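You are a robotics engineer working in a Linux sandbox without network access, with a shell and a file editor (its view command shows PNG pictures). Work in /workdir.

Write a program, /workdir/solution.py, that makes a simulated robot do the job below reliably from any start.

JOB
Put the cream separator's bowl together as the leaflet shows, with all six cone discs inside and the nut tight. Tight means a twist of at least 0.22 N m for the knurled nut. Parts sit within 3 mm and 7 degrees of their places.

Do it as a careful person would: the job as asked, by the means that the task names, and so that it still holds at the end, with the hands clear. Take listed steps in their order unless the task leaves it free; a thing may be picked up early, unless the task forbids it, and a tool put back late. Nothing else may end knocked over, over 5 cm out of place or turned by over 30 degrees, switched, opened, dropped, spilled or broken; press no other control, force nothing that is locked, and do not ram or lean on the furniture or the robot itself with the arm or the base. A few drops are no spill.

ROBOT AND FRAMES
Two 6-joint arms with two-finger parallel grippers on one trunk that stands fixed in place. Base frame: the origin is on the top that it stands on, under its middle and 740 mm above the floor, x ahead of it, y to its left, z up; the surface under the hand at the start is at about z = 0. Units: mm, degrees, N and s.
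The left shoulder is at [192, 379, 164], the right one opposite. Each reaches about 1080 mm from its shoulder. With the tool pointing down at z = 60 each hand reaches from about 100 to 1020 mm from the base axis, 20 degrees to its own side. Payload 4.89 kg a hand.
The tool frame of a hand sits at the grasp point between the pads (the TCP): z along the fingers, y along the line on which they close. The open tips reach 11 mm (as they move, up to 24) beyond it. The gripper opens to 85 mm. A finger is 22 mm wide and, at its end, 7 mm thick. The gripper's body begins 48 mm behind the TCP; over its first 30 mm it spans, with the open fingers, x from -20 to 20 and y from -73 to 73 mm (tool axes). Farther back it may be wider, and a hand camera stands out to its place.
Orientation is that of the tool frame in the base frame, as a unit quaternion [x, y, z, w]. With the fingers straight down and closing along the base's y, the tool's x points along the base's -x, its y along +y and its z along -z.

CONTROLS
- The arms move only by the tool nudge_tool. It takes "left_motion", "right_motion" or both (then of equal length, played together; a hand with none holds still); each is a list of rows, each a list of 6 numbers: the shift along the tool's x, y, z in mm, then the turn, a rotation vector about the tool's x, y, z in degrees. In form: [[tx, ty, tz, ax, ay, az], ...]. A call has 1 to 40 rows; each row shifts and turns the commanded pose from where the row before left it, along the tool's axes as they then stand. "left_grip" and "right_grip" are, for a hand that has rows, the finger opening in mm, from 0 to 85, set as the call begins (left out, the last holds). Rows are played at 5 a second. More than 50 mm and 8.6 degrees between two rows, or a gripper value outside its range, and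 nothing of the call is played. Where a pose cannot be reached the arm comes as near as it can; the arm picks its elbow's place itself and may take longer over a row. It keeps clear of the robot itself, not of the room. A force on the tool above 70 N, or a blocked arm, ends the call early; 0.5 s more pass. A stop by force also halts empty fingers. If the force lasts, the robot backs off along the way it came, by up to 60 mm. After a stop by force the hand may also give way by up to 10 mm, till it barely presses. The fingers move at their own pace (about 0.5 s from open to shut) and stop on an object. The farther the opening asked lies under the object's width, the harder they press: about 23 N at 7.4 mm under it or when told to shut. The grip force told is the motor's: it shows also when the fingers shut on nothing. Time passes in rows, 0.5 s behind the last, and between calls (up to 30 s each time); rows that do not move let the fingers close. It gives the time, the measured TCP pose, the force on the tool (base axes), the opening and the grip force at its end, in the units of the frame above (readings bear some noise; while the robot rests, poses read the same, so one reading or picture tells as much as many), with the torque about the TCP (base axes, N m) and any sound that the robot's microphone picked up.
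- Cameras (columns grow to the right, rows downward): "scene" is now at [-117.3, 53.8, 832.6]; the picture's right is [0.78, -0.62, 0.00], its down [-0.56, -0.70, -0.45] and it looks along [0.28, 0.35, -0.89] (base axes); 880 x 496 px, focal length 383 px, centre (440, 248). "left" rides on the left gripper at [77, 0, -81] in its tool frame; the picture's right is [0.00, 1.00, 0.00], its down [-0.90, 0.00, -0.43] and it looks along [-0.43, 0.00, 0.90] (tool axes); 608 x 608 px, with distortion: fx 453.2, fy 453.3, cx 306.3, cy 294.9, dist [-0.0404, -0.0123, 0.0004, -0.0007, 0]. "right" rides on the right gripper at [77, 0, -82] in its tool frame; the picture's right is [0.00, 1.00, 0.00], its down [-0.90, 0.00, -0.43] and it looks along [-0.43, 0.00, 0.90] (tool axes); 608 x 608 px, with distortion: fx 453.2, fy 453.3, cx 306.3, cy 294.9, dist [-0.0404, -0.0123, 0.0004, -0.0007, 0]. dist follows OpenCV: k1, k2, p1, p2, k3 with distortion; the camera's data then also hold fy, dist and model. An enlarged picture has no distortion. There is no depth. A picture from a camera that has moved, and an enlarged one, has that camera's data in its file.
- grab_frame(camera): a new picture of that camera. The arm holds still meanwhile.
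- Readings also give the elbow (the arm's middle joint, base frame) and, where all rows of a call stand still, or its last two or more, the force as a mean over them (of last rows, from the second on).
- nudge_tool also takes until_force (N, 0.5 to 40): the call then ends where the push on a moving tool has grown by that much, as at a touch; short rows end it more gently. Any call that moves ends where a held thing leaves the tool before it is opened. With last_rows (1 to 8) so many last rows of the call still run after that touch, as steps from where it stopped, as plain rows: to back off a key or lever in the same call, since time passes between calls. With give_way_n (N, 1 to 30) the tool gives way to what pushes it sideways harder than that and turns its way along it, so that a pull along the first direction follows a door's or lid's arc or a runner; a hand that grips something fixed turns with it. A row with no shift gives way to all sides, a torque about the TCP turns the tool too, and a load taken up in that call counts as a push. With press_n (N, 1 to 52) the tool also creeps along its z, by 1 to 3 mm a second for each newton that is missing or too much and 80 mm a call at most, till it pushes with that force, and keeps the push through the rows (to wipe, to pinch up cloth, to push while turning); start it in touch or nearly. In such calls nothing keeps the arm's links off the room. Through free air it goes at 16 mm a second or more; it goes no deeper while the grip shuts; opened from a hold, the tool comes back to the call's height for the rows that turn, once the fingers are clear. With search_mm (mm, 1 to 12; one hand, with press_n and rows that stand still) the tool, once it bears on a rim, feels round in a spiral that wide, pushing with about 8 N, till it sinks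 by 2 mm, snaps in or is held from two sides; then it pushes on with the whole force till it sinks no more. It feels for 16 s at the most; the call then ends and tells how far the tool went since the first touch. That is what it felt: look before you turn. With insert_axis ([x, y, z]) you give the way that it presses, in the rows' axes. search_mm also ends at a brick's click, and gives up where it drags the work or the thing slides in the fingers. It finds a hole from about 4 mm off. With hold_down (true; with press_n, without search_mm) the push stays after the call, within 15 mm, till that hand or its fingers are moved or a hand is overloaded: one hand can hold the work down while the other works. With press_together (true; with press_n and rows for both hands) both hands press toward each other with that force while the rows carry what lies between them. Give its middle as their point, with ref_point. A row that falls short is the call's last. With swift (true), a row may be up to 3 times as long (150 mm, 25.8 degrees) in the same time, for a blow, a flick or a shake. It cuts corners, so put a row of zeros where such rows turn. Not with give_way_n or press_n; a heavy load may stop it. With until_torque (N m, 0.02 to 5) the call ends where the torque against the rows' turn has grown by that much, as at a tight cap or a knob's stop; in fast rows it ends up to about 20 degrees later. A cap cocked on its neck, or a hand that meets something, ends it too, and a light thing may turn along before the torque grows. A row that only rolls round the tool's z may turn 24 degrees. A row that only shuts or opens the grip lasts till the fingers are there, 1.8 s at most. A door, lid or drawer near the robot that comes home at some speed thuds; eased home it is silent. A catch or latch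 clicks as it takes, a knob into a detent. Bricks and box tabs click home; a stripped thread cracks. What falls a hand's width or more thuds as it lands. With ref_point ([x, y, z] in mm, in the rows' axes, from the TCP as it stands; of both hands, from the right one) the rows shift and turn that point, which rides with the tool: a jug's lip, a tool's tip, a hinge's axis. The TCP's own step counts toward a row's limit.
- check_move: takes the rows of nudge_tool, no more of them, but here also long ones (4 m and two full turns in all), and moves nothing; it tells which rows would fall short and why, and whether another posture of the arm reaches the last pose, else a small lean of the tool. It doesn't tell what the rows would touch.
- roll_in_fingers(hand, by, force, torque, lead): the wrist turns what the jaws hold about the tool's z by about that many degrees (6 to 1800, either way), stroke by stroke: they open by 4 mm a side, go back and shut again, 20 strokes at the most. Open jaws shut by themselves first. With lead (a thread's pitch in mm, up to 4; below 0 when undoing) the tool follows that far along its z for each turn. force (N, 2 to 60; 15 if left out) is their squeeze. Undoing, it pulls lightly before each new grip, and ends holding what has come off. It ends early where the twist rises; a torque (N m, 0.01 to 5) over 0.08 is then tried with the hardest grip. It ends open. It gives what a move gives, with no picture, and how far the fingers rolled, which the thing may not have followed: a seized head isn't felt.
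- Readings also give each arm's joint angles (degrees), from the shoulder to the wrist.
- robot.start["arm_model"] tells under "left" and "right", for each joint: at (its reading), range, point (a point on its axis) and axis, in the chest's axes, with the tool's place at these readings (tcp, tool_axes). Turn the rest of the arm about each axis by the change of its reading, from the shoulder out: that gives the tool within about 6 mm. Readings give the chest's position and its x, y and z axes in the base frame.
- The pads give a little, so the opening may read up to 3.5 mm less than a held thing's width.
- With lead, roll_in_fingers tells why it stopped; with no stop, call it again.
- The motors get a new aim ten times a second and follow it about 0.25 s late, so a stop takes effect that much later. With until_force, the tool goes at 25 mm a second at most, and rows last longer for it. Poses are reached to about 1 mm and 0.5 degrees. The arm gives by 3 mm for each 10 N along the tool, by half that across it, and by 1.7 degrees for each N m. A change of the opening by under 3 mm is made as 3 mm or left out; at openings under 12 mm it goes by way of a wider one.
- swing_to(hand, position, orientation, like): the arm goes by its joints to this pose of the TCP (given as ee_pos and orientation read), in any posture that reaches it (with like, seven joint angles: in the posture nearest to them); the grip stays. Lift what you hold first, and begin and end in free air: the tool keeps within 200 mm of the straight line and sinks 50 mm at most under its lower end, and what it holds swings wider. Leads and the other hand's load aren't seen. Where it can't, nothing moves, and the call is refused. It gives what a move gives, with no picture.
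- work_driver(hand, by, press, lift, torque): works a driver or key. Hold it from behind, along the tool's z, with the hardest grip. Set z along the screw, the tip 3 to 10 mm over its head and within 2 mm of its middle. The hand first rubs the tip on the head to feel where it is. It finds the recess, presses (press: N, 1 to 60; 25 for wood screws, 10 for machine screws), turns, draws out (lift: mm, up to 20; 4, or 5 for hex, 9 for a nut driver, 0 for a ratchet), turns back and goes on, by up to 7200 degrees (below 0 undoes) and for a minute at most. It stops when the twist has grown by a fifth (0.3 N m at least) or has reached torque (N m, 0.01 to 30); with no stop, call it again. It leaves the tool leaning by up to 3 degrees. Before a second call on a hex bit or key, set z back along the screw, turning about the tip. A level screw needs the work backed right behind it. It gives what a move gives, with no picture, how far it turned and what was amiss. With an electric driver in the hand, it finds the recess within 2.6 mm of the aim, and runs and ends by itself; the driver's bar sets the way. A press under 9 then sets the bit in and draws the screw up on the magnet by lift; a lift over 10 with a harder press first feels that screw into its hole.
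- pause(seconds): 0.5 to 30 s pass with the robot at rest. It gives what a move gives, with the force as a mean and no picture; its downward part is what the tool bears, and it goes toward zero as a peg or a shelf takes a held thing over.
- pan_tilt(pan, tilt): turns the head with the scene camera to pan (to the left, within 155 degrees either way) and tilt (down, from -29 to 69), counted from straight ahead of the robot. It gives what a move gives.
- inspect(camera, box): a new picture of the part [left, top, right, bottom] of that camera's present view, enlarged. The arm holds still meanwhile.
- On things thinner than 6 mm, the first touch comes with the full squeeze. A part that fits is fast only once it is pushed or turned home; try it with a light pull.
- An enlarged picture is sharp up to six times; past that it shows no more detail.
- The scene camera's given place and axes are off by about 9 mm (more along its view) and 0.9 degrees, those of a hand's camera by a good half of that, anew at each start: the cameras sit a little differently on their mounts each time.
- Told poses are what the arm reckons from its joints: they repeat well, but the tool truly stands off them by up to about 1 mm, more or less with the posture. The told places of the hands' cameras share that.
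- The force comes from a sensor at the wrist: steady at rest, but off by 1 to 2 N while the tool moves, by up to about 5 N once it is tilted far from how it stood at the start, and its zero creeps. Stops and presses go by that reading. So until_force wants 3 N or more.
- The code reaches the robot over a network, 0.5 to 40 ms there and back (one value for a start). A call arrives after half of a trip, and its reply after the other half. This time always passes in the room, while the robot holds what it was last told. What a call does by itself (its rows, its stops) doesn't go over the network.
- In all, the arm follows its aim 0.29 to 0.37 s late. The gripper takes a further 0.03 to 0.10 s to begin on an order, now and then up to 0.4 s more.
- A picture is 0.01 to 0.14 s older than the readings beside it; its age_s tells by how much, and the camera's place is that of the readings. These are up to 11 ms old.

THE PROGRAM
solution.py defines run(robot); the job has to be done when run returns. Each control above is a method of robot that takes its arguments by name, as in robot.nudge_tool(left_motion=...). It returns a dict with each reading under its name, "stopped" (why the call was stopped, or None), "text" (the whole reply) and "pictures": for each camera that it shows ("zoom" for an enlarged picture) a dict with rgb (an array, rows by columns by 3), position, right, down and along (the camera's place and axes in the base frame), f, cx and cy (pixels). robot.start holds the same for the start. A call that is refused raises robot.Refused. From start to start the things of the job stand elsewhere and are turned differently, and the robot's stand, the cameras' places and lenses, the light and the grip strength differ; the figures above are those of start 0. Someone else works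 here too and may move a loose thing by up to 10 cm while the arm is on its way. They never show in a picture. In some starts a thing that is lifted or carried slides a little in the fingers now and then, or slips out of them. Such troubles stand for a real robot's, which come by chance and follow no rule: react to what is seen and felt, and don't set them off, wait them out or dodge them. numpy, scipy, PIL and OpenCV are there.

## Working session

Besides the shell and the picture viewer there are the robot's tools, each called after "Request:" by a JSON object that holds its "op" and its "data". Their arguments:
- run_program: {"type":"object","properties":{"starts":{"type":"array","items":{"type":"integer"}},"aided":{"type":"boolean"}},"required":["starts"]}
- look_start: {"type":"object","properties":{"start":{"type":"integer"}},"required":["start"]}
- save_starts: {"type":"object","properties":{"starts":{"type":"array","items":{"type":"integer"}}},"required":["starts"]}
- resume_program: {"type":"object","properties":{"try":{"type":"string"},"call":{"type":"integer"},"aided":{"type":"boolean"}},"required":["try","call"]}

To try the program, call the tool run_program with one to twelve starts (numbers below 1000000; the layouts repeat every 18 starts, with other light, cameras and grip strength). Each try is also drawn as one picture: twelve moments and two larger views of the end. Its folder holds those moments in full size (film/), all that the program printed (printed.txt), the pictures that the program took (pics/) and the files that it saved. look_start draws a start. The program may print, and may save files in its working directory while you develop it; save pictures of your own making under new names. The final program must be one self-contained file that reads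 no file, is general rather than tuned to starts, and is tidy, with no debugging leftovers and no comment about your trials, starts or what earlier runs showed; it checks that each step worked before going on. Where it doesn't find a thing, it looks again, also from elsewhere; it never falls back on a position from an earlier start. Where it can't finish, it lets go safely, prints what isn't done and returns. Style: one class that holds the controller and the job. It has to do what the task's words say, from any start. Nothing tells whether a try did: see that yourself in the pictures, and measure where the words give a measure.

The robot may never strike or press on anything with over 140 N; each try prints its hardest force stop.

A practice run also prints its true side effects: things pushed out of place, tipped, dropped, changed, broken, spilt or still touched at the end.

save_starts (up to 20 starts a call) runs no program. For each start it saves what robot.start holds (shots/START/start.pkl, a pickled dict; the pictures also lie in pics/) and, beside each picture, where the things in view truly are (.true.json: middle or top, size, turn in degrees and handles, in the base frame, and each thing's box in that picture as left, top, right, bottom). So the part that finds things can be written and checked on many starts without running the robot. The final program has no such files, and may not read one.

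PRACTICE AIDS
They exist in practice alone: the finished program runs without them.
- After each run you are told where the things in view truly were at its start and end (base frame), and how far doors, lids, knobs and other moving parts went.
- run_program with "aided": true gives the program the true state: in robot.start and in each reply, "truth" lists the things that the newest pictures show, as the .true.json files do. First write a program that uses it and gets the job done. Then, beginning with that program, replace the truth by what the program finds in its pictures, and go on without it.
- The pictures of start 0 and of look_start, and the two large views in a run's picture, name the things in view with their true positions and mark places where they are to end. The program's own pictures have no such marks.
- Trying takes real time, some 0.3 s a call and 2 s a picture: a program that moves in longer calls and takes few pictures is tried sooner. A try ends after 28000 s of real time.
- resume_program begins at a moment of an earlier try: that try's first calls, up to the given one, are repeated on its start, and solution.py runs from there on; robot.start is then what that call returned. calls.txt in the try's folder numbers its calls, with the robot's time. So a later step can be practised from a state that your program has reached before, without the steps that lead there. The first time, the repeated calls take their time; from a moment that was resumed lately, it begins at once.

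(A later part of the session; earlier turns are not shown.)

```bash
cd /workdir && ls && wc -l src/*.py && cat src/p4_job.py
```

```text
__pycache__
allfake.sh
bowl.py
build.sh
calib.pkl
debug.py
dev.py
exp.py
fake.py
geo.py
kin.py
layouts.pkl
lib.py
meas.py
mklayouts.py
mont.py
off.py
old
pics
res.pkl
runs
shots
solution.py
src
start0
views.pkl
vis.py
   82 src/p1_geo.py
  315 src/p2_vision.py
   68 src/p2b_room.py
  178 src/p3_arm.py
  880 src/p4_job.py
 1523 total
# ------------------------------------------------------------------------------------------------------- the job

HEAD_POSES = ((-20, 52), (60, 52), (20, 63))
TILE = np.array([266, 150])   # the part of the head's view that is enlarged at a time
SURE = 0.62                   # the score from which a match counts as a part
CARRY = 126.0                 # the height of a held part's foot over the spindle's foot
STAND_OFF = 57.0              # how far past the spindle the hand goes, so that its camera sees both spindle and load
PALM_LIMIT = 58.0             # the lowest TCP at which the palm clears the spindle
BOSS_LIMIT = 51.0             # the lowest TCP at which the fingers that hold the ring clear the base's boss
THREAD_TOP = 102.3            # the height of the nut's foot where it meets the thread
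PITCH = 2.0                   # of the spindle's thread
TIGHT = 0.26                  # N m, with room for the sensor's noise over the 0.22 that are asked
MOST_TROUBLES = 12            # how often one step is tried
GIVE = 0.3                    # mm that the arm gives for each newton along the tool


class BowlAssembler:
    """The controller and the job. A step that goes wrong raises RuntimeError, and is then tried again."""

    def __init__(self, robot):
        self.robot = robot
        self.reading = robot.start
        self.aim = {hand: self.tool(hand) for hand in HANDS}
        self.grip = {hand: 85.0 for hand in HANDS}
        self.stations = {hand: stations_of(hand) for hand in HANDS}
        self.mounts = {}        # the calibrated pose of a hand's camera in its tool frame
        self.hand = 'right'     # the hand at work
        self.load = None        # what that hand holds, with its pose in the tool frame
        self.things = []        # what stands on the bench, the bowl included
        self.fixtures = []      # cylinders round the stands that parts have left
        self.sides, self.leaflet, self.head_views = [], None, []
        self.placed = 0         # how many parts have been put on the base
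        self.done = 0           # how many of them have been checked in their seats
        self.lost_at = None     # where a thing was last seen that is now looked for
        self.nut_foot = None    # the nut's height on the thread
        self.bowl_moves = 0
        self.troubles = 0       # how often the present step has gone wrong
        self.random = np.random.default_rng(0)

    # ----- readings and moves

    def call(self, control, **arguments):
        try:
            reply = getattr(self.robot, control)(**arguments)
        except self.robot.Refused as refusal:
            raise RuntimeError(f'{control} was refused: {refusal}') from refusal
        self.reading = {**self.reading, **reply}
        return reply

    def tool(self, hand):
        pose = frame(self.reading[f'{hand}_ee_pos'])
        pose[:3, :3] = Rotation.from_quat(self.reading[f'{hand}_orientation']).as_matrix()
        return pose

    def joints(self, hand):
        return np.delete(self.reading[f'{hand}_joint angles'], 2)

    def opening(self, hand):
        return self.reading[f'{hand}_gripper_width']

    def nudge(self, hand, poses, twist=8.0, **options):
        """Takes the tool through the poses, and gives the reason if it was stopped on the way."""
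        rows = [row for leg in zip([self.aim[hand], *poses], poses) for row in rows_between(*leg, twist)]
        stopped = None
        while rows and not stopped:
            motion = {f'{hand}_motion': rows[:40], f'{hand}_grip': self.grip[hand]}
            stopped, rows = self.call('nudge_tool', **motion, **options)['stopped'], rows[40:]
        self.aim[hand] = self.tool(hand) if stopped else poses[-1]
        if 'press_n' in options:
            pressed = self.tool(hand)[2, 3] - GIVE * self.reading[f'{hand}_force'][2]
            self.aim[hand] = raised(self.aim[hand], pressed - self.aim[hand][2, 3])
        self.check_hold()
        return stopped

    def check_hold(self):
        """Notices a lost load. One that was lost over the bowl is first looked for on the spindle."""
        if self.load and self.opening(self.hand) < self.load.part.width - 5:
            part, self.lost_at, self.load = self.load.part, self.tool(self.hand) @ self.load.pose, None
            if self.bowl and part is STEPS[self.done][0] and apart(self.lost_at, self.bowl.pose) < 45:
                self.count_placed(self.done + 1)
            raise RuntimeError(f'the {part.name} slipped out of the fingers')

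    def move(self, hand, *poses):
        """Goes through free air by the poses and comes to rest at the last. What it misses by corrects the aim."""
        goal = poses[-1]
        for _ in range(3):
            stopped = self.nudge(hand, [*poses, goal])
            if stopped:
                raise RuntimeError(f'the {hand} hand was {stopped}')
            miss = inverse(goal) @ self.tool(hand)
            if np.linalg.norm(miss[:3, 3]) < 1.5 and np.linalg.norm(turn_of(miss)) < 1.5:
                self.aim[hand] = goal @ frame(0.3 * miss[:3, 3], 0.3 * turn_of(miss))
                return
            self.aim[hand], poses = self.tool(hand), ()
            if np.linalg.norm(miss[:3, 3]) > 15:
                break
        raise RuntimeError(f'the {hand} hand fell short')

    def lower(self, hand, pose):
        """Goes gently to a pose or till the tool meets something, and gives how far above the pose it ended."""
        self.nudge(hand, [pose], until_force=5)
        return self.tool(hand)[2, 3] - pose[2, 3]

    def set_fingers(self, hand, opening):
        self.grip[hand] = float(opening)
        self.nudge(hand, [self.aim[hand]] * 2)

    # ----- the room as the arms meet it

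    def on_hand(self, hand):
        carrying = self.load and hand == self.hand
        return hand_spheres(self.opening(hand), spheres_round(self.load.part, self.load.pose) if carrying else ())

    def spheres(self, *hands):
        """Centres and radii of the spheres round these arms as they stand."""
        arms = [arm_spheres(hand, self.joints(hand), self.on_hand(hand)) for hand in hands]
        return np.vstack([centres[0] for centres, _ in arms]), np.concatenate([radii for _, radii in arms])

    def cylinders(self):
        standing = [cylinder for thing in self.things for shape in (cylinders_round, stand_under)
                    for cylinder in shape(thing.part, thing.pose)]
        return np.array(standing + self.fixtures).reshape(-1, 4)

    def gaps(self, hand, joints, on_hand, target=None):
        """For each posture and sphere of an arm, the room that is left; the other arm is taken to make way.
        On their way the fingers keep above all parts. At a target the margin round the parts is small, and the
        fingers may touch what stands there."""
        centres, radii = arm_spheres(hand, joints, on_hand)
        cylinders = self.cylinders()
        parts = np.minimum(gap_to_cylinders(centres, cylinders), centres[..., 2]) - 20
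        if target is None:
            parts[:, FINGERS_FROM:] = np.minimum(parts[:, FINGERS_FROM:], centres[:, FINGERS_FROM:, 2] - 108)
        else:
            fingers = centres[:, FINGERS_FROM:]
            others = cylinders[(np.linalg.norm(cylinders[:, :2] - target[:2, 3], axis=1) > 12)
                               & (cylinders[:, 3] > target[2, 3] + 1)]
            parts[:, FOREARM_FROM:] += 16
            parts[:, FINGERS_FROM:] = gap_to_cylinders(fingers, others) - 2
        column = gap_to_cylinders(centres, COLUMN[hand]) - 25
        column[:, :WRIST_FROM - 4] = 1e3
        body = np.minimum(gap_to_spheres(centres, MAST[:, :3], MAST[:, 3]),
                          gap_to_cylinders(centres, MAST_FOOT + COLUMN[OTHER[hand]])) - 6
        walls = [gap_to_wall(centres, side) for side in self.sides if side.wall]
        leaflet = gap_to_leaflet(centres, self.leaflet) - 32
        return np.min([parts, column, body, leaflet, gap_to_itself(centres, radii), *walls], axis=0) - radii

    def rate(self, hand, options, on_hand, target=None):
        """How good each list of tool poses is for a hand: roomy and near, or -inf where one isn't clear.
        After repeated trouble the ratings are shuffled a little, so that other ways get their turn."""
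        joints = np.array([[joints_for(hand, tool) for tool in tools] for tools in options])
        valid = within_limits(joints).all(axis=1)
        room = np.full(len(options), -1.0)
        if valid.any():
            room[valid] = self.gaps(hand, joints[valid].reshape(-1, 6), on_hand, target).reshape(valid.sum(), -1).min(1)
        way = np.linalg.norm((joints[:, 0] - self.joints(hand)) * JOINT_LEVER, axis=1)
        shuffle = np.random.default_rng(self.troubles).uniform(-20, 20, len(options)) * (self.troubles > 1)
        return np.where(room > 0, np.minimum(room, 25) - way / 60 + shuffle, -np.inf)

    def on_bench(self, points, margin):
        return np.all([points @ side.normal < side.offset - margin for side in self.sides], axis=0)

    def clear_stations(self, hand):
        stations = self.stations[hand]
        places = linkage(hand, stations).tool[:, :3, 3]
        stations = stations[self.on_bench(places, 195 - places[:, 2] / 2) | (places[:, 2] > 450)]
        return stations[self.gaps(hand, stations, self.on_hand(hand)).min(axis=1) > 0]

    # ----- planning

    def plan(self, hand, goal, shun_other):
        """Postures that lead an arm to the goal, or None. Where an end is cramped, it only may not get more so."""
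        on_hand, other = self.on_hand(hand), self.spheres(OTHER[hand])

        def room(joints):
            gaps = self.gaps(hand, joints, on_hand)
            centres, radii = arm_spheres(hand, joints, on_hand)
            return np.minimum(gaps, gap_to_spheres(centres, *other) - radii - 15) if shun_other else gaps

        def clear(first, second):
            return (room(postures_between(nodes[first], nodes[second])) >= least).all()

        nodes = np.array([self.joints(hand), goal])
        least = room(nodes).min(axis=0).clip(None, 0) - 2
        if clear(0, 1):
            return nodes
        stations = self.clear_stations(hand)
        stations[:, 5] = np.interp(self.random.uniform(-0.5, 1.5, len(stations)), (0, 1), nodes[:, 5])
        stations[::4, 5] = self.random.uniform(-160, 160, len(stations[::4]))
        lifted = [joints_for(hand, raised(tool, rise)) for tool in linkage(hand, nodes).tool for rise in (40, 90, 160)]
        stations = np.vstack([stations, lifted])
        stations = stations[within_limits(stations)]
        nodes = np.vstack([nodes, stations[(room(stations) >= least).all(axis=1)]])
        costs = cdist(nodes * JOINT_LEVER, nodes * JOINT_LEVER) ** 1.5
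        checked = set()
        for _ in range(1200):
            before = dijkstra(costs, indices=1, return_predecessors=True)[1]
            path = [0]
            while path[-1] not in (1, -9999):
                path.append(before[path[-1]])
            if path[-1] != 1:
                return None
            for leg in sorted(set(zip(path, path[1:])) - checked):
                checked.add(leg)
                if not clear(*leg):
                    costs[leg] = costs[leg[::-1]] = 0
            if all(costs[leg] for leg in zip(path, path[1:])):
                corners = [0]
                while corners[-1] != 1:
                    corners.append(next(node for node in path[::-1] if clear(corners[-1], node)))
                return nodes[corners]
        return None

    def follow(self, hand, corners, ending=()):
        """Takes an arm along planned postures; the poses of an ending stand in for the last of them."""
        poses = []
        for start, end in zip(corners, corners[1:]):
            if linkage(hand, postures_between(start, end)).reach.min() > 90:
                tools = linkage(hand, postures_between(start, end, 40.0)).tool
                poses += [*tools[1:], tools[-1]]
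                continue
            if poses:
                self.move(hand, *poses)
            self.swing(hand, postures_between(start, end, 110.0)[1:])
            poses = [self.aim[hand]]
        self.move(hand, *poses[:-2], *(ending or poses[-1:]))

    def swing(self, hand, postures):
        """Goes joint by joint, which rows cannot do where the wrist passes over the arm's own column."""
        arm = linkage(hand, postures)
        for joints, tool in zip(postures[abs(arm.reach) > 40], arm.tool[abs(arm.reach) > 40]):
            reply = self.call('swing_to', hand=hand, position=tool[:3, 3].tolist(), like=np.insert(joints, 2, 0).tolist(),
                              orientation=Rotation.from_matrix(tool[:3, :3]).as_quat().tolist())
            self.aim[hand] = self.tool(hand)
            self.check_hold()
            if reply['stopped']:
                raise RuntimeError(f'the {hand} arm was stopped: {reply["stopped"]}')

    def room_from(self, hand, joints, spheres):
        """For each posture of an arm, the gap to these spheres."""
        centres, radii = arm_spheres(hand, joints, self.on_hand(hand))
        return (gap_to_spheres(centres, *spheres) - radii).min(axis=1)

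    def park(self, hand, spheres):
        """Takes an arm to wait clear of these spheres, off the work and on its own side; tells whether it got there.
        It stays where it is while the tall spindle, which its shoulder may sweep over, has not been found."""
        if self.bowl is None and not self.load:
            return False
        stations = self.clear_stations(hand)
        places, rooms = linkage(hand, stations).tool[:, :3, 3], self.room_from(hand, stations, spheres)
        off_the_work = cdist(places, [thing.pose[:3, 3] for thing in self.things]).min(axis=1).clip(None, 550)
        way = np.linalg.norm((stations - self.joints(hand)) * JOINT_LEVER, axis=1)
        from_home = np.maximum(SIDE[hand] * places[:, 1], -200) + places[:, 0].clip(0) / 2
        order = np.argsort(way / 20 + from_home - rooms.clip(None, 160) - off_the_work / 3)
        for index in order[rooms[order] > 25][:16:4]:
            path = self.plan(hand, stations[index], shun_other=True)
            if path is not None:
                self.follow(hand, path)
                return True
        return False

    def make_way(self, hand, postures):
        """Sees to it that the other arm is clear of these postures of the hand's arm, and tells whether it is."""
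        centres, radii = arm_spheres(hand, postures, self.on_hand(hand))
        other, swept = OTHER[hand], (centres.reshape(-1, 3), np.tile(radii, len(postures)))
        return self.room_from(other, self.joints(other), swept)[0] > 25 or self.park(other, swept)
< truncated lines 301-628 >
...f.travel(hand, way[0], way[1:])
                with suppress(RuntimeError):
                    self.measure_load(self.look(hand))
                way = way_down(site)
            if way:
                self.travel(hand, way[0], way[1:])
                if self.lower(hand, raised(way[-1], -4)) > 12:
                    raise RuntimeError(f'the {part.name} met something on its way down')
                pose = self.tool(hand) @ self.load.pose
                self.things.append(Record(part=part, pose=upright((*pose[:2, 3], 0), yaw_of(pose)), score=2.0))
                self.let_go(hand)
                return
        raise RuntimeError(f'there is no room to put the {part.name} down')

    def set_aside(self):
        """Puts the load down where it can be worked with: the bowl where both hands get to its spindle, and a part
        where a hand that gets to the spindle can take it well."""
        part, here = self.load.part, self.tool(self.hand)
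        sites = self.free_sites(part, here)
        if part is BOWLS[self.placed]:
            def merit(site):
                return min(0.7, *(self.access(hand, site) for hand in HANDS)) - apart(site, here) / 800
            sites = sorted(sites[:160], key=merit, reverse=True)
        elif self.bowl:
            hands = self.serving_hands()
            sites = chain((site for site in sites
                           if any(self.best_grip(hand, Record(part=part, pose=site))[0] > 10 for hand in hands)), sites)
        self.put_down(self.hand, sites)

    def bring_bowl_within_reach(self):
        """Moves the bowl if no hand gets to its spindle, or not the hand that some disc needs."""
        hands = self.serving_hands()
        if hands and all(self.hand_for([disc], hands) or not self.hand_for([disc], HANDS) for disc in self.all_of(DISC)):
            return
        choice = self.hand_for([self.bowl], HANDS)
        if choice and self.bowl_moves < 4:
            self.take(*choice)
            self.bowl_moves += 1
            self.set_aside()

    # ----- the spindle

    def way_to_seat(self, hand, foot):
        """The best way to put the load on the spindle, or None. A disc's hexagon goes on the carrier's, and the nut
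        has to be held straight, from where there is room to turn it."""
        part, grip, bowl = self.load.part, inverse(self.load.pose), self.bowl.pose
        yaws = range(0, 360, 60 if part is DISC else 15)
        foot = (THREAD_TOP if part is NUT else foot) - 2
        options = [self.way_onto(part, grip, bowl @ upright((0, 0, 0), yaw), foot) for yaw in yaws]
        ratings = self.rate(hand, options, hand_spheres(part.width + 12), bowl)
        if not np.isfinite(ratings.max()) or part is NUT and lean_of(grip) < 173:
            return None
        if part is NUT:
            first = self.stroke(hand)[0]
            ratings -= [abs(wrap(yaw_of(way[-1]) + 180 - first)) / 4 for way in options]
        return options[ratings.argmax()]

    def measure_load(self, view):
        part, tool = self.load.part, view.tool
        for spread in ((3, 3, 3, 7, 7), (9, 9, 9, 22, 22)):
            pose, support = fit(view, part, tool @ self.load.pose, spread, pivot=inverse(self.load.pose)[:3, 3])
            if support > 0.55:
                self.load.pose = inverse(tool) @ pose
                return
        raise RuntimeError(f'the {part.name} cannot be made out in the fingers')

    def measure_bowl(self, view):
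        """Corrects the bowl's place, to the edges that guide a load on; forgets the bowl if it isn't there."""
        bowl = self.bowl
        others = [(self.load.part, view.tool @ self.load.pose)] if self.load else []
        shapes = BOWLS[self.done:self.placed + 1]
        poses = [fit(view, shape, bowl.pose, (25, 25, 0, 0, 0), others)[0] for shape in shapes]
        scores = [likeness(view, shape, pose, others) for shape, pose in zip(shapes, poses)]
        pose, support = poses[np.argmax(scores)], 1.0
        if self.load:
            pose, support = fit(view, guide_of(bowl.part, self.load.part), pose, (1, 1, 0, 0, 0), others)
        if support < 0.4 or max(scores) < 0.5:
            self.forget(bowl)
            self.lost_at = bowl.pose
            raise RuntimeError('the bowl is no longer where it was seen')
        bowl.pose, bowl.score = pose, 2.0

    def thread_on(self, hand, foot):
        """Lowers the load over the spindle, down to its seat or as far as the fingers can go with it."""
        part, way = self.load.part, self.way_to_seat(hand, foot)
        for _ in range(3):
            self.travel(hand, way[0], way[1:])
            view = self.look(hand)
            self.measure_load(view)
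            self.measure_bowl(view)
            way = self.way_to_seat(hand, foot)
            if way is None:
                raise RuntimeError(f'the {part.name} cannot be got onto the spindle as it is held')
            if apart(view.tool, way[0]) < 12:
                break
        self.travel(hand, way[1], way[2:])
        short = self.lower(hand, way[2])
        if short > 4.5:
            raise RuntimeError(f'the {part.name} stuck {short:.0f} mm above its place')

    def find_last_part(self, hand, part, foot):
        """The pose of the part last put on, and whether it lies at this height. Looks from more sides if it doesn't
        seem to; a part that isn't on the spindle at all counts as lost."""
        for turns in (range(0, 360, 30), range(60, 301, 30), range(60, 301, 30)):
            view = self.look_at(hand, raised(self.bowl.pose, foot), turns)
            self.measure_bowl(view)
            seat, others = raised(self.bowl.pose, foot), [(BOWLS[self.done], self.bowl.pose)]
            poses = [fit(view, part, raised(seat, rise), spread, others, pivot=part.height / 2 * UP)[0]
                     for rise, spread in ((0, (0, 0, 9, 0, 0)), (0, (2, 2, 6, 6, 6)), (14, (5, 5, 16, 14, 14)))]
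            scores = np.array([likeness(view, part, pose, others) for pose in poses]) - (0, 0.04, 0.08)
            pose = poses[np.argmax(scores)]
            offset = pose[:3, 3] - seat[:3, 3]
            if max(scores) > 0.55 and np.abs(offset).max() < 2.5 and lean_of(pose) < 5:
                return pose, True
        if max(scores) > 0.55 and (offset[2] > 0 or part is NUT):
            return pose, False
        self.count_placed(self.done)
        self.lost_at, self.nut_foot = self.bowl.pose, None
        raise RuntimeError(f'the {part.name} is not on the spindle')

    # ----- the nut

    def stroke(self, hand):
        """The tool's yaws from which and to which it has the most room to turn on the nut."""
        level = self.bowl.pose[:3, 3] + 117 * UP
        link = linkage(hand, joints_for(hand, pointing_down(level, 0))).link[0]
        yaws = np.degrees(np.arctan2(link[1], link[0])) + np.arange(150, -151, -10)
        options = [[pointing_down(level, yaw)] for yaw in yaws]
        clear = np.isfinite(self.rate(hand, options, hand_spheres(46), self.bowl.pose))
        ends = np.flatnonzero(np.diff(np.r_[0, clear, 0])).reshape(-1, 2)
        if not len(ends) or np.ptp(ends, axis=1).max() < 7:
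            raise RuntimeError(f'the {hand} hand has no room to turn the nut')
        first, beyond = ends[np.ptp(ends, axis=1).argmax()]
        return yaws[first], yaws[beyond - 1]

    def roll(self, hand, degrees, lead=0.0, **options):
        """Rolls the tool about its own axis, clockwise from above; gives the angle it went and why it stopped."""
        start, angles = self.joints(hand)[5], np.linspace(0, degrees, 2 + int(abs(degrees) / (15 if lead else 22)))
        poses = [self.aim[hand] @ frame(lead * angle / 360 * UP, angle * UP) for angle in angles[1:]]
        stopped = self.nudge(hand, poses, 23.0, **options)
        return SIDE[hand] * (self.joints(hand)[5] - start), stopped

    def twist(self, hand):
        return self.reading[f'{hand}_wrist_torque'][2]

    def regrip_nut(self, hand, yaw, height):
        """Takes the nut anew, with the tool at this yaw and the fingertips at this height.
        Gives what the sensor read of twist while the fingers were open."""
        self.set_fingers(hand, NUT.width + 12)
        place = self.bowl.pose[:3, 3] + (height + tip_reach(NUT.width)) * UP
        present = yaw_of(self.aim[hand]) + 180
        self.nudge(hand, [pointing_down(place, present)])
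        self.roll(hand, 20 - (yaw - present + 20) % 360)
        self.move(hand, pointing_down(place, yaw))
        zero = self.twist(hand)
        self.set_fingers(hand, 0)
        if abs(self.opening(hand) - NUT.width) > 4:
            raise RuntimeError('the fingers missed the nut')
        return zero

    def start_nut(self, hand):
        """Turns the nut, which rests on the spindle, into the thread and tries it with a light pull."""
        swing = (yaw_of(self.aim[hand]) + 190 - self.stroke(hand)[1]) % 360 - 10
        axis = upright(self.bowl.pose[:3, 3])
        poses = [axis @ upright((0, 0, 0), -angle) @ inverse(axis) @ self.aim[hand]
                 for angle in np.linspace(0, swing, 2 + int(swing / 7.9))]
        if not self.make_way(hand, np.array([joints_for(hand, pose) for pose in poses[::3]])):
            raise RuntimeError('the other arm is in the way')
        self.nudge(hand, poses, press_n=5)
        turned = self.tool(hand)
        self.nudge(hand, [raised(turned, rise) for rise in (0.5, 1.0, 1.5, 2.0, 2.0, 2.0)])
        if self.reading[f'{hand}_force'][2] > -3.5 and self.tool(hand)[2, 3] > turned[2, 3] + 1.2:
            raise RuntimeError('the nut did not take the thread')
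        self.nut_foot = THREAD_TOP - PITCH * swing / 360

    def run_nut_down(self, hand, seat):
        first, last = self.stroke(hand)
        for _ in range(int(3200 / (first - last))):
            self.regrip_nut(hand, first, self.nut_foot + 4)
            angle, stopped = self.roll(hand, first - last, PITCH, until_torque=0.12)
            self.nut_foot = max(seat, self.nut_foot - PITCH * angle / 360)
            if stopped and self.nut_foot < seat + 2:
                self.nut_foot = seat
                return
        raise RuntimeError('the nut did not run down to the hood')

    def find_flats(self, hand, first):
        """The tool's yaw, soon after the first, at which the pads lie flat on the nut. Its width, felt at three
        yaws, rises and falls like an octagon's."""
        yaws, trials, widths = first - np.array([0, 15, 30]), first - np.arange(45), []
        for yaw in yaws:
            self.regrip_nut(hand, yaw, self.nut_foot + 4)
            widths.append(self.opening(hand))
        expected = NUT.width * np.cos(np.radians(22.5 - abs(wrap(yaws - trials[:, None], 45))))
        return trials[np.std(expected - widths, axis=1).argmin()]

    def tighten_nut(self, hand):
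        """Twists the nut by its flats. The bowl would turn along too soon, so the hand also presses it to the bench,
        with a share of the grip's force. A twist counts if the fingers, which creep down the nut, are still clear
        of the hood; two of them have to be tight."""
        first, tight = self.stroke(hand)[0], 0
        for share in (0.55, 0.62, 0.68, 0.5, 0.6, 0.7):
            zero = self.regrip_nut(hand, self.find_flats(hand, first), self.nut_foot + 7)
            press = min(share * self.reading[f'{hand}_grip_force'], 18)
            turns = [self.aim[hand] @ frame(turn=angle * UP) for angle in (0, 0, 0, 0, 4, 8, 10)]
            if self.nudge(hand, turns, press_n=press):
                raise RuntimeError('the fingers slid off the nut')
            clear = self.tool(hand)[2, 3] - tip_reach(NUT.width) > self.nut_foot + 0.8
            tight += clear and self.twist(hand) - zero > TIGHT
            if tight == 2:
                self.set_fingers(hand, NUT.width + 12)
                self.draw_up(hand)
                return
        raise RuntimeError('the nut did not come tight')

    # ----- the job

    def fetch(self, part, foot):
        """Sees to it that the working hand holds such a part, and so that it can put it on the spindle."""
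        for _ in range(3):
            if self.load and self.load.part is BOWLS[self.placed]:
                self.set_aside()
            self.search()
            if not self.load:
                self.bring_bowl_within_reach()
                things = self.all_of(part)
                choice = self.hand_for(things, self.serving_hands()) or self.hand_for(things, HANDS)
                if choice is None:
                    for thing in things:
                        self.forget(thing)
                    raise RuntimeError(f'neither hand can get at the {part.name}')
                self.take(*choice)
            if self.way_to_seat(self.hand, foot):
                return
            self.set_aside()
        raise RuntimeError(f'neither hand can get the {part.name} onto the spindle')

    def do_step(self, part, foot):
        if self.placed == self.done:
            self.fetch(part, foot)
            self.thread_on(self.hand, foot)
            if part is NUT:
                self.start_nut(self.hand)
            self.count_placed(self.done + 1)
            self.let_go(self.hand)
        self.search()
        if self.nut_foot is not None:
            pose, as_reckoned = self.find_last_part(self.hand, NUT, self.nut_foot)
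            self.nut_foot = self.nut_foot if as_reckoned else pose[2, 3]
            self.run_nut_down(self.hand, foot)
            self.tighten_nut(self.hand)
        pose, seated = self.find_last_part(self.hand, part, foot)
        if not seated:
            if self.nut_foot is None:
                self.count_placed(self.done)
                self.things.append(Record(part=part, pose=pose, score=2.0))
            raise RuntimeError(f'the {part.name} does not lie in its seat')
        self.done += 1

    def back_off(self, put_down):
        """After trouble, draws the working hand up with its load or with loose fingers, and may put the load down."""
        try:
            if not self.load and self.grip[self.hand] == 0:
                self.set_fingers(self.hand, min(self.opening(self.hand) + 12, 85))
            self.draw_up(self.hand)
            if self.load and put_down:
                self.set_aside()
        except RuntimeError as trouble:
            print(f'While backing off: {trouble}.')

    def run(self):
        self.survey()
        while self.done < len(STEPS) and self.troubles < MOST_TROUBLES:
            try:
                self.do_step(*STEPS[self.done])
                self.troubles = 0
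            except RuntimeError as trouble:
                print(f'Step {self.done + 1}: {trouble}.')
                self.troubles += 1
                self.back_off(put_down=self.troubles % 4 == 0)
        if self.done == len(STEPS):
            print('The bowl is together and the nut is tight.')
        else:
            print('Not done:', ', '.join(part.name for part, _ in STEPS[self.done:]))


def run(robot):
    BowlAssembler(robot).run()
```

```bash
cd /workdir && cat src/p3_arm.py && cat fake.py
```

```text
# ------------------------------------------------------------------------------------------------------ the arms

HANDS = ('right', 'left')
SIDE = {'right': 1.0, 'left': -1.0}
OTHER = {'right': 'left', 'left': 'right'}
SHOULDER = {hand: np.array([60.0, -420.0 * SIDE[hand], 164.0]) for hand in HANDS}
UPPER_ARM, FOREARM, WRIST_OFFSET, WRIST_LINK, HAND_LENGTH = 425.0, 392.0, 134.0, 100.0, 242.0
JOINT_LOW = np.array([-166.0, -90.0, 14.0, -60.0, 30.0, -168.0])
JOINT_HIGH = np.array([166.0, 105.0, 158.0, 265.0, 150.0, 168.0])
JOINT_LEVER = np.array([9.0, 9.0, 7.0, 4.0, 4.0, 1.5])   # about how many mm the hand goes for a degree
CAMERA_MOUNT = frame((77, 0, -81.4), (0, -25.5, 0)) @ frame(turn=(0, 0, 90))

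# What the robot keeps its arms off: standing cylinders (x, y, radius, top), and spheres up the head's mast.
MAST_FOOT = [(0, 0, 60, 45), (0, 0, 42, 125)]
MAST = np.vstack([np.linspace((0, 0, 110, 24), (-160, 0, 800, 22), 28), [(-140, 0, 830, 90)]])
COLUMN = {hand: [(*SHOULDER[hand][:2], radius, top) for radius, top in ((106, 60), (81, 200), (62, 235))]
          for hand in HANDS}

# Where the groups begin in the list of an arm's spheres.
FOREARM_FROM, WRIST_FROM, HAND_FROM, FINGERS_FROM = 16, 24, 38, 42


def pointing_down(position, yaw, tilt=0.0):
    """A tool pose whose camera looks toward the azimuth yaw; tilt leans the camera over the fingertips."""
    return upright(position, yaw) @ frame(turn=(0, 180 + tilt, 0))


def solve_mount(tools, sightings):
    """A camera's pose on its hand, from where it saw one point of the bench top at each of the tool's poses.
    Also gives that point and the mean error."""
    def errors(unknown):
        mount = CAMERA_MOUNT @ frame(unknown[:3], unknown[3:6])
        misses = np.array([apply(inverse(tool @ mount), unknown[6:]) for tool in tools]) - sightings
        return misses - 0.6 * unit(sightings) * (misses * unit(sightings)).sum(axis=1, keepdims=True)

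    prior = np.r_[np.full(3, 0.05), np.full(3, 0.5), 0, 0, 3.0]
    guess = np.r_[np.zeros(6), apply(tools[0] @ CAMERA_MOUNT, sightings[0])]
    unknown = least_squares(lambda unknown: np.r_[errors(unknown).ravel(), prior * unknown], guess).x
    return CAMERA_MOUNT @ frame(unknown[:3], unknown[3:6]), unknown[6:], np.linalg.norm(errors(unknown), axis=1).mean()


def grip_on(part, yaw, tilt):
    """The tool's pose in the frame of a part that it holds."""
    across, back = part.pad
    return upright((0, 0, 0), yaw) @ pointing_down(part.hold, 0, tilt) @ frame((-across, 0, back - tip_reach(part.width)))


def tilt_of(tool):
    """How far a tool leans its camera over the fingertips."""
    return np.degrees(np.arcsin(tool[2, 0]))


def lowest_tip(tool, opening):
    """The height of the fingertips' lowest corner."""
    return apply(tool, grid([-11, 11], [0], [tip_reach(opening)]))[:, 2].min()


def linkage(hand, joints):
    """The joints' places and axes and the tool's poses, for rows of six joint angles."""
    swing, lift, bend, pitch, roll, spin = np.radians(np.atleast_2d(joints)).T[:, :, None]
    out = heading(np.degrees(SIDE[hand] * swing[:, 0]))
    inward = SIDE[hand] * np.cross(UP, out)
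    elbow = SHOULDER[hand] + UPPER_ARM * (np.sin(lift) * out + np.cos(lift) * UP)
    wrist = elbow + FOREARM * (np.sin(lift + bend) * out + np.cos(lift + bend) * UP)
    droop = lift + bend - pitch
    link = np.cos(droop) * out - np.sin(droop) * UP
    z = np.cos(roll) * inward - np.sin(roll) * (np.sin(droop) * out + np.cos(droop) * UP)
    x = -np.cos(spin) * link - SIDE[hand] * np.sin(spin) * np.cross(z, link)
    knuckle = wrist + WRIST_OFFSET * inward + WRIST_LINK * link
    tool = np.tile(np.eye(4), (len(out), 1, 1))
    tool[:, :3] = np.stack([x, np.cross(z, x), z, knuckle + HAND_LENGTH * z], axis=-1)
    return Record(inward=inward, elbow=elbow, wrist=wrist, link=link, knuckle=knuckle, tool=tool,
                  reach=((knuckle - SHOULDER[hand]) * out).sum(axis=1))


def joints_for(hand, tool):
    """The elbow-up joint angles that reach a tool pose, or NaNs."""
    x, y, z, position = tool[:3].T
    knuckle = position - HAND_LENGTH * z - SHOULDER[hand]
    with np.errstate(invalid='ignore'):
        swing = SIDE[hand] * np.arctan2(knuckle[1], knuckle[0]) - np.arcsin(WRIST_OFFSET / np.hypot(*knuckle[:2]))
        out = heading(np.degrees(SIDE[hand] * swing))
        inward = SIDE[hand] * np.cross(UP, out)
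        link = unit(SIDE[hand] * np.cross(z, inward))
        wrist = knuckle - WRIST_LINK * link
        ahead, above = wrist @ out, wrist[2]
        bend = np.arccos((ahead ** 2 + above ** 2 - UPPER_ARM ** 2 - FOREARM ** 2) / (2 * UPPER_ARM * FOREARM))
        lift = np.arctan2(ahead, above) - np.arctan2(FOREARM * np.sin(bend), UPPER_ARM + FOREARM * np.cos(bend))
        pitch = lift + bend - np.arctan2(-link[2], link @ out)
        spin = SIDE[hand] * np.arctan2(y @ link, -x @ link)
        return np.degrees([wrap(swing, 2 * np.pi), lift, bend, pitch, np.arccos(z @ inward), spin])


def within_limits(joints):
    return np.all((joints > JOINT_LOW) & (joints < JOINT_HIGH), axis=-1)


def postures_between(start, end, stride=14.0):
    """Joint angles along the straight way between two postures, about a stride of the hand apart."""
    return np.linspace(start, end, 2 + int(np.linalg.norm((end - start) * JOINT_LEVER) / stride))


def stations_of(hand):
    """Postures to travel by and to wait in: with the hand down over the bench, or drawn up over its column."""
    places = np.random.default_rng(0).uniform((-280, -420, 170), (700, 700, 400), (950, 3))
    down = [joints_for(hand, pointing_down(place, 0)) for place in places if np.hypot(*place[:2]) < 720]
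    drawn_up = [(swing, lift, bend, lift + bend, 90, 0) for swing in range(-160, 161, 16)
                for lift, bend in ((-12, 30), (-30, 90))]
    stations = np.vstack([down, drawn_up]) * [1, 1, 1, 1, 1, 0]
    return stations[within_limits(stations) & (stations[:, 1] > -35)]


def hand_spheres(opening, load=()):
    """Spheres (x, y, z, radius) in the tool frame: camera and side box, then palm, fingers and the load's."""
    half, tip = opening / 2, tip_reach(opening)
    fingers = [(x, side * y, z, radius) for side in (-1, 1) for x, y, z, radius in (
        (-6, half + 3, tip - 5, 7), (6, half + 3, tip - 5, 7), (0, half + 7, tip - 22, 14),
        (0, half + 10, tip - 44, 19), (0, 30 + half / 2, -66, 23))]
    return np.array([(80, 0, -92, 27), (52, 0, -104, 18), (-39, 0, -80, 23), (-39, 0, -105, 23), (0, 0, -76, 32),
                     *fingers, *load], float)


def arm_spheres(hand, joints, on_hand):
    """Centres (a row of them for each row of joint angles) and radii of spheres that enclose an arm with room."""
    arm = linkage(hand, joints)
    shoulder, inward, z = SHOULDER[hand], arm.inward, arm.tool[:, :3, 2]
    outer_wrist = arm.wrist + WRIST_OFFSET * inward
    links = [(shoulder + 110 * inward, shoulder + 160 * inward, 2, 68),
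             (shoulder + 138 * inward, arm.elbow + 138 * inward, 10, 62),
             (arm.elbow + 160 * inward, arm.elbow + 10 * inward, 4, 70),
             (0.9 * arm.elbow + 0.1 * arm.wrist + 7 * inward, arm.wrist + 7 * inward, 8, 54),
             (arm.wrist - 25 * inward, outer_wrist, 5, 52),
             (outer_wrist - 25 * arm.link, arm.knuckle, 4, 52),
             (arm.knuckle - 25 * z, arm.knuckle + 135 * z, 5, 48)]
    centres = [np.linspace(start, end, count, axis=1) for start, end, count, _ in links]
    centres.append(on_hand[:, :3] @ arm.tool[:, :3, :3].transpose(0, 2, 1) + arm.tool[:, None, :3, 3])
    radii = [np.full(count, radius) for _, _, count, radius in links] + [on_hand[:, 3]]
    return np.concatenate(centres, axis=1), np.concatenate(radii)


def gap_to_spheres(centres, others, radii):
    return (cdist(centres.reshape(-1, 3), others) - radii).min(axis=1).reshape(centres.shape[:-1])


def gap_to_cylinders(centres, cylinders):
    cylinders = np.array(cylinders, float).reshape(-1, 4)
    flat = centres.reshape(-1, 3)
    beside, above = cdist(flat[:, :2], cylinders[:, :2]) - cylinders[:, 2], flat[:, 2:] - cylinders[:, 3]
    gaps = np.hypot(beside.clip(0), above.clip(0)) + np.maximum(beside, above).clip(None, 0)
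    return gaps.min(axis=1, initial=1e3).reshape(centres.shape[:-1])


def gap_to_itself(centres, radii):
    """For each sphere of the wrist and hand, the gap to the links that it can fold against."""
    gaps = np.full(centres.shape[:2], 1e3)
    for first, links in ((WRIST_FROM + 9, slice(0, FOREARM_FROM - 4)), (HAND_FROM, slice(0, WRIST_FROM))):
        between = np.linalg.norm(centres[:, first:, None] - centres[:, None, links], axis=3) - radii[links] - 24
        gaps[:, first:] = between.min(axis=2)
    return gaps


def gap_to_wall(centres, side):
    """The gap to a wall, to the shelf that it may carry and, for wrist and hand, to that shelf's brackets."""
    out, height = side.offset - centres @ side.normal, centres[..., 2]
    brackets = 0.57 * out - 0.82 * (height - 540)
    brackets[:, :WRIST_FROM] = 1e3
    return np.minimum(out - 45, np.maximum(out - 260, np.minimum(705 - height, brackets)))


def rows_between(start, end, twist):
    """Rows for nudge_tool that take the tool along the straight line between two poses."""
    change = inverse(start) @ end
    turn = turn_of(change)
    count = int(np.ceil(max(np.linalg.norm(change[:3, 3]) / 47, np.linalg.norm(turn) / twist, 1e-3)))
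    return [[*(frame(turn=-turn * index / count)[:3, :3] @ change[:3, 3] / count).tolist(), *(turn / count).tolist()]
            for index in range(count)]


"""kinematic stand-in for the simulator: tests planning only. usage: fake.py seed layout..."""
import sys,pickle,glob,os,time,traceback
os.environ['OMP_NUM_THREADS']=os.environ['OPENBLAS_NUM_THREADS']='1'
exec(compile(''.join(open(f'/workdir/src/{f}.py').read() for f in ('p1_geo','p2_vision','p2b_room','p3_arm','p4_job')),'bowl','exec'))
np.set_printoptions(precision=0,suppress=True,linewidth=200)
TN={'separator bowl base':BASE,'sealing ring':RING,'disc carrier':CARRIER,'cone disc':DISC,'top disc':TOP_DISC,'bowl hood':HOOD,'knurled nut':NUT}
DATA={int(f.split('start')[1].split('/')[0])%18:f for f in glob.glob('/workdir/runs/01[78]_*/data.pkl')}
V=os.environ.get('V')
class Robot:
    class Refused(Exception): pass
    def __init__(s,layout,seed):
        s.d=pickle.load(open(DATA[layout],'rb'));s.rng=np.random.default_rng(seed*100+layout);st=s.d['start'];s.seed=seed
        tr=dict(enumerate(pickle.load(open('/workdir/layouts.pkl','rb'))[layout]))
        s.obj=[Record(part=TN[t['name']],pose=upright((*t['centre'][:2],TN[t['name']].rests[0]),t['yaw'] if TN[t['name']].hexagons else 0)) for t in tr.values() if t['name'] in TN]
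        assert len(s.obj)==12,len(s.obj)
        s.base=next(o for o in s.obj if o.part is BASE);s.on=[]
        s.q={h:np.delete(st[h+'_joint angles'],2) for h in HANDS};s.w={h:85. for h in HANDS};s.held=None;s.head=(0,0);s.t=0;s.calls=0
        s.cmd={h:linkage(h,s.q[h]).tool[0] for h in HANDS};s.start=s.read();s.turned=0;s.events=[];s.moves=list(s.rng.uniform(10,500,2 if seed else 0))
    def read(s,stopped=None):
        r={'stopped':stopped,'head pan, tilt':s.head,'time_s':s.t};s.calls+=1
        for h in HANDS:
            T=linkage(h,s.q[h]).tool[0]
            r.update({h+'_ee_pos':T[:3,3],h+'_orientation':Rotation.from_matrix(T[:3,:3]).as_quat(),h+'_joint angles':np.insert(s.q[h],2,0),h+'_gripper_width':s.w[h],h+'_force':[0,0,-6 if s.held and s.held[1].part is NUT else 0],h+'_wrist_torque':[0,0,.4*(s.w[h]<40)]})
        return r
    def someone(s):
        if not s.moves or s.t<min(s.moves): return
        tools=[linkage(h,s.q[h]).tool[0] for h in HANDS]
        loose=[o for o in s.obj if all(o is not x for x in s.on) and o.part not in(DISC,RING) and all(np.linalg.norm(t[:3,3]-o.pose[:3,3])>230 for t in tools)]
        loose+=[o for o in loose if o is s.base]*2
        if not loose: return
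        s.moves.remove(min(s.moves));o=loose[s.rng.integers(len(loose))];c=s.ctl
        for _ in range(100):
            p=o.pose[:3,3]+s.rng.uniform(50,100)*heading(s.rng.uniform(0,360))
            cyl=[k for x in s.obj if x is not o and all(x is not y for y in s.on) for k in cylinders_round(x.part,x.pose)]+c.fixtures+MAST_FOOT+COLUMN['left']+COLUMN['right']
            if gap_to_cylinders(p[None],cyl)[0]>o.part.radius+12 and gap_to_leaflet(p[None],c.leaflet)[0]>o.part.radius+12 and c.on_bench(p[None],60)[0]:
                d=frame(p-o.pose[:3,3]);s.events.append(f'{o.part.name}{o.pose[:2,3]}->{p[:2]}@{c.done}')
                for x in [o]+(s.on if o is s.base else []): x.pose=d@x.pose
                return
    def pan_tilt(s,pan,tilt): s.head=(pan,tilt);s.t+=1;return s.read()
    def wide(s): return s.d['wide'][HEAD_POSES.index(s.head)]
    def grab_frame(s,camera): return {**s.read(),'pictures':{'scene':s.wide()}}
    def inspect(s,camera,box):
        s.t+=1
        if camera=='scene': w=s.wide();p={**w,'rgb':None,'size':np.array([box[2]-box[0],box[3]-box[1]]),'cx':w['cx']-box[0],'cy':w['cy']-box[1],'head':True}
        else: p=dict(rgb=None,size=np.array([608,608]),f=453.,cx=304,cy=304,head=False,hand=camera)
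        return {**s.read(),'pictures':{'zoom':p}}
    def swing_to(s,hand,position,orientation,like):
        s.q[hand]=np.delete(like,2);s.cmd[hand]=linkage(hand,s.q[hand]).tool[0];s.t+=1.1;s.carry(hand);return s.read()
    def carry(s,h):
        if s.held and s.held[0]==h:
            new=s.cmd[h]@s.held[2]
            if s.held[1] is s.base:
                for x in s.on: x.pose=new@inverse(s.base.pose)@x.pose
            s.held[1].pose=new
    def nudge_tool(s,**a):
        h='left' if 'left_motion' in a else 'right';g=a[h+'_grip'];T=s.cmd[h];s.t+=.5+.2*len(a[h+'_motion']);s.someone()
        if g==0 and s.w[h]>0 and not(s.held and s.held[0]==h):
            near=[o for o in s.obj if all(o is not x for x in s.on[:10]) and apart(o.pose,T)<(50 if o.part is RING else 22) and T[2,3]<o.pose[2,3]+o.part.height+30]
            o=max(near,key=lambda o:o.pose[2,3]) if near else None
            s.w[h]=o.part.width if o else 0.
            if o and all(o is not x for x in s.on): s.held=(h,o,inverse(T)@o.pose)
        elif g>0:
            s.w[h]=g
            if s.held and s.held[0]==h:
                o=s.held[1];s.held=None
                if o is not s.base and apart(o.pose,s.base.pose)<3: o.pose=upright((*s.base.pose[:2,3],STEPS[len(s.on)][1]+10*(o.part is NUT)),yaw_of(o.pose));s.on.append(o)
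                else: o.pose=upright((*o.pose[:2,3],0),yaw_of(o.pose))
        for row in a[h+'_motion']:
            row=np.array(row);assert np.linalg.norm(row[:3])<=50 and np.linalg.norm(row[3:])<=24
            T=T@frame(row[:3],row[3:]);stop=None
            if s.held and s.held[0]==h and 'until_force' in a:
                o=s.held[1];p=T@s.held[2]
                floor=(THREAD_TOP if o.part is NUT else STEPS[len(s.on)][1]) if o is not s.base and apart(p,s.base.pose)<3 else 0
                if p[2,3]<floor: T=raised(T,floor-p[2,3]);stop='touch'
            if 'until_torque' in a:
                s.turned+=row[5];s.on[-1].pose[2,3]=max(91,101-s.turned/180)
                if s.turned>1800: stop='torque'
            q=joints_for(h,T)
            if not np.isfinite(q).all(): s.events.append('UNREACHABLE');stop='short';break
            q[5]=s.q[h][5]+wrap(q[5]-s.q[h][5]);q[3]=s.q[h][3]+wrap(q[3]-s.q[h][3])
            if abs(q-s.q[h]).max()>40: s.events.append(f'JUMP{s.q[h]}{q}')
            if abs(q[5])>172: s.events.append(f'SPIN{q}')
            s.q[h]=q;s.cmd[h]=T;s.carry(h)
            if stop: break
        if V: print('   ',h[0],len(a[h+'_motion']),s.cmd[h][:3,3],s.q[h],s.w[h])
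        return s.read(stop)
real_make_view=make_view
def make_view(p,pose=None,tool=None,opening=None):
    if p['rgb'] is not None: return real_make_view(p)
    if pose is None: pose=np.eye(4);pose[:3]=np.c_[p['right'],p['down'],p['along'],p['position']]
    return Record(size=p['size'],pose=pose,f=p['f'],centre=np.array([p['cx'],p['cy']]),tool=tool,opening=opening,head=p['head'],hand=p.get('hand'))
def real(part):
    if any(part is b for b in BOWLS) or part.name=='base': return [R.base]
    return [o for o in R.obj if o.part is part]
def visible(view,part,pose,share=.6):
    pts=apply(pose,part.radius*heading(np.arange(0,360,30)))
    ok=in_sight(view,pts,[]) & ~R.ctl.hidden(view.pose[:3,3],pts+10*UP,HANDS if view.head else [OTHER[view.hand]])
    return ok.mean()>share
def detect(view,parts):
    out=[]
    for part in parts:
        for o in real(part):
            ext=np.vstack([part.radius*heading(np.arange(0,360,45)),part.height*UP])
            if all(o is not x for x in R.on) and o.pose[2,3]<30 and in_picture(view,apply(o.pose,ext)).all() and visible(view,part,o.pose):
                out.append(Record(part=part,pose=frame(R.err if view.head else (0,0,0))@o.pose,score=.8+.1*(not view.head)))
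    return out
def fit(view,part,guess,spread,others=(),pivot=None):
    o=min(real(part),key=lambda o:np.linalg.norm(o.pose[:3,3]-guess[:3,3]))
    return (o.pose.copy(),.9) if apart(o.pose,guess)<spread[0]+4 else (guess,.2)
def likeness(view,part,pose,others=()):
    o=min(real(part),key=lambda o:np.linalg.norm(o.pose[:3,3]-pose[:3,3]))
    return .9 if np.linalg.norm(o.pose[:3,3]-pose[:3,3])<1 and visible(view,part,pose,.35) else .1
class Ctl(BowlAssembler):
    def survey(s):
        f=f'/tmp/survey{L}.pkl'
        if not os.path.exists(f):
            super().survey();pickle.dump((s.sides,s.leaflet,[Record(size=v.size,pose=v.pose,f=v.f,centre=v.centre) for v in s.head_views]),open(f,'wb'))
        s.sides,s.leaflet,s.head_views=pickle.load(open(f,'rb'))
    def take(s,h,t):
        s.log.append(h[0].upper()+':'+t.part.name.split()[0][:4]);V and print('TAKE',h,t.part.name,t.pose[:3,3]);super().take(h,t)
    def put_down(s,h,sites): a=s.tool(h);super().put_down(h,sites);s.log.append(f'{a[:2,3]}->{s.things[-1].pose[:2,3]}')
    def plan(s,h,g,shun_other):
        p=super().plan(h,g,shun_other)
        if V: print('PLAN',h,shun_other,s.joints(h),g,None if p is None else len(p))
        return p
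    def look_from_elsewhere(s,*a): s.log.append('?');return super().look_from_elsewhere(*a)
if __name__=='__main__':
  seed=int(sys.argv[1])
  for L in (map(int,sys.argv[2:]) if sys.argv[2:] else range(18)):
    R=Robot(L,seed);R.err=np.r_[R.rng.normal(0,9,2),0];c=R.ctl=Ctl(R);c.log=[];t0=time.time()
    try: c.run()
    except Exception: traceback.print_exc()
    print(f'== L{L} seed{seed} done {c.done} sim {R.t:.0f} calls {R.calls} cpu {time.time()-t0:.0f}',' '.join(c.log),R.events,flush=True)
```

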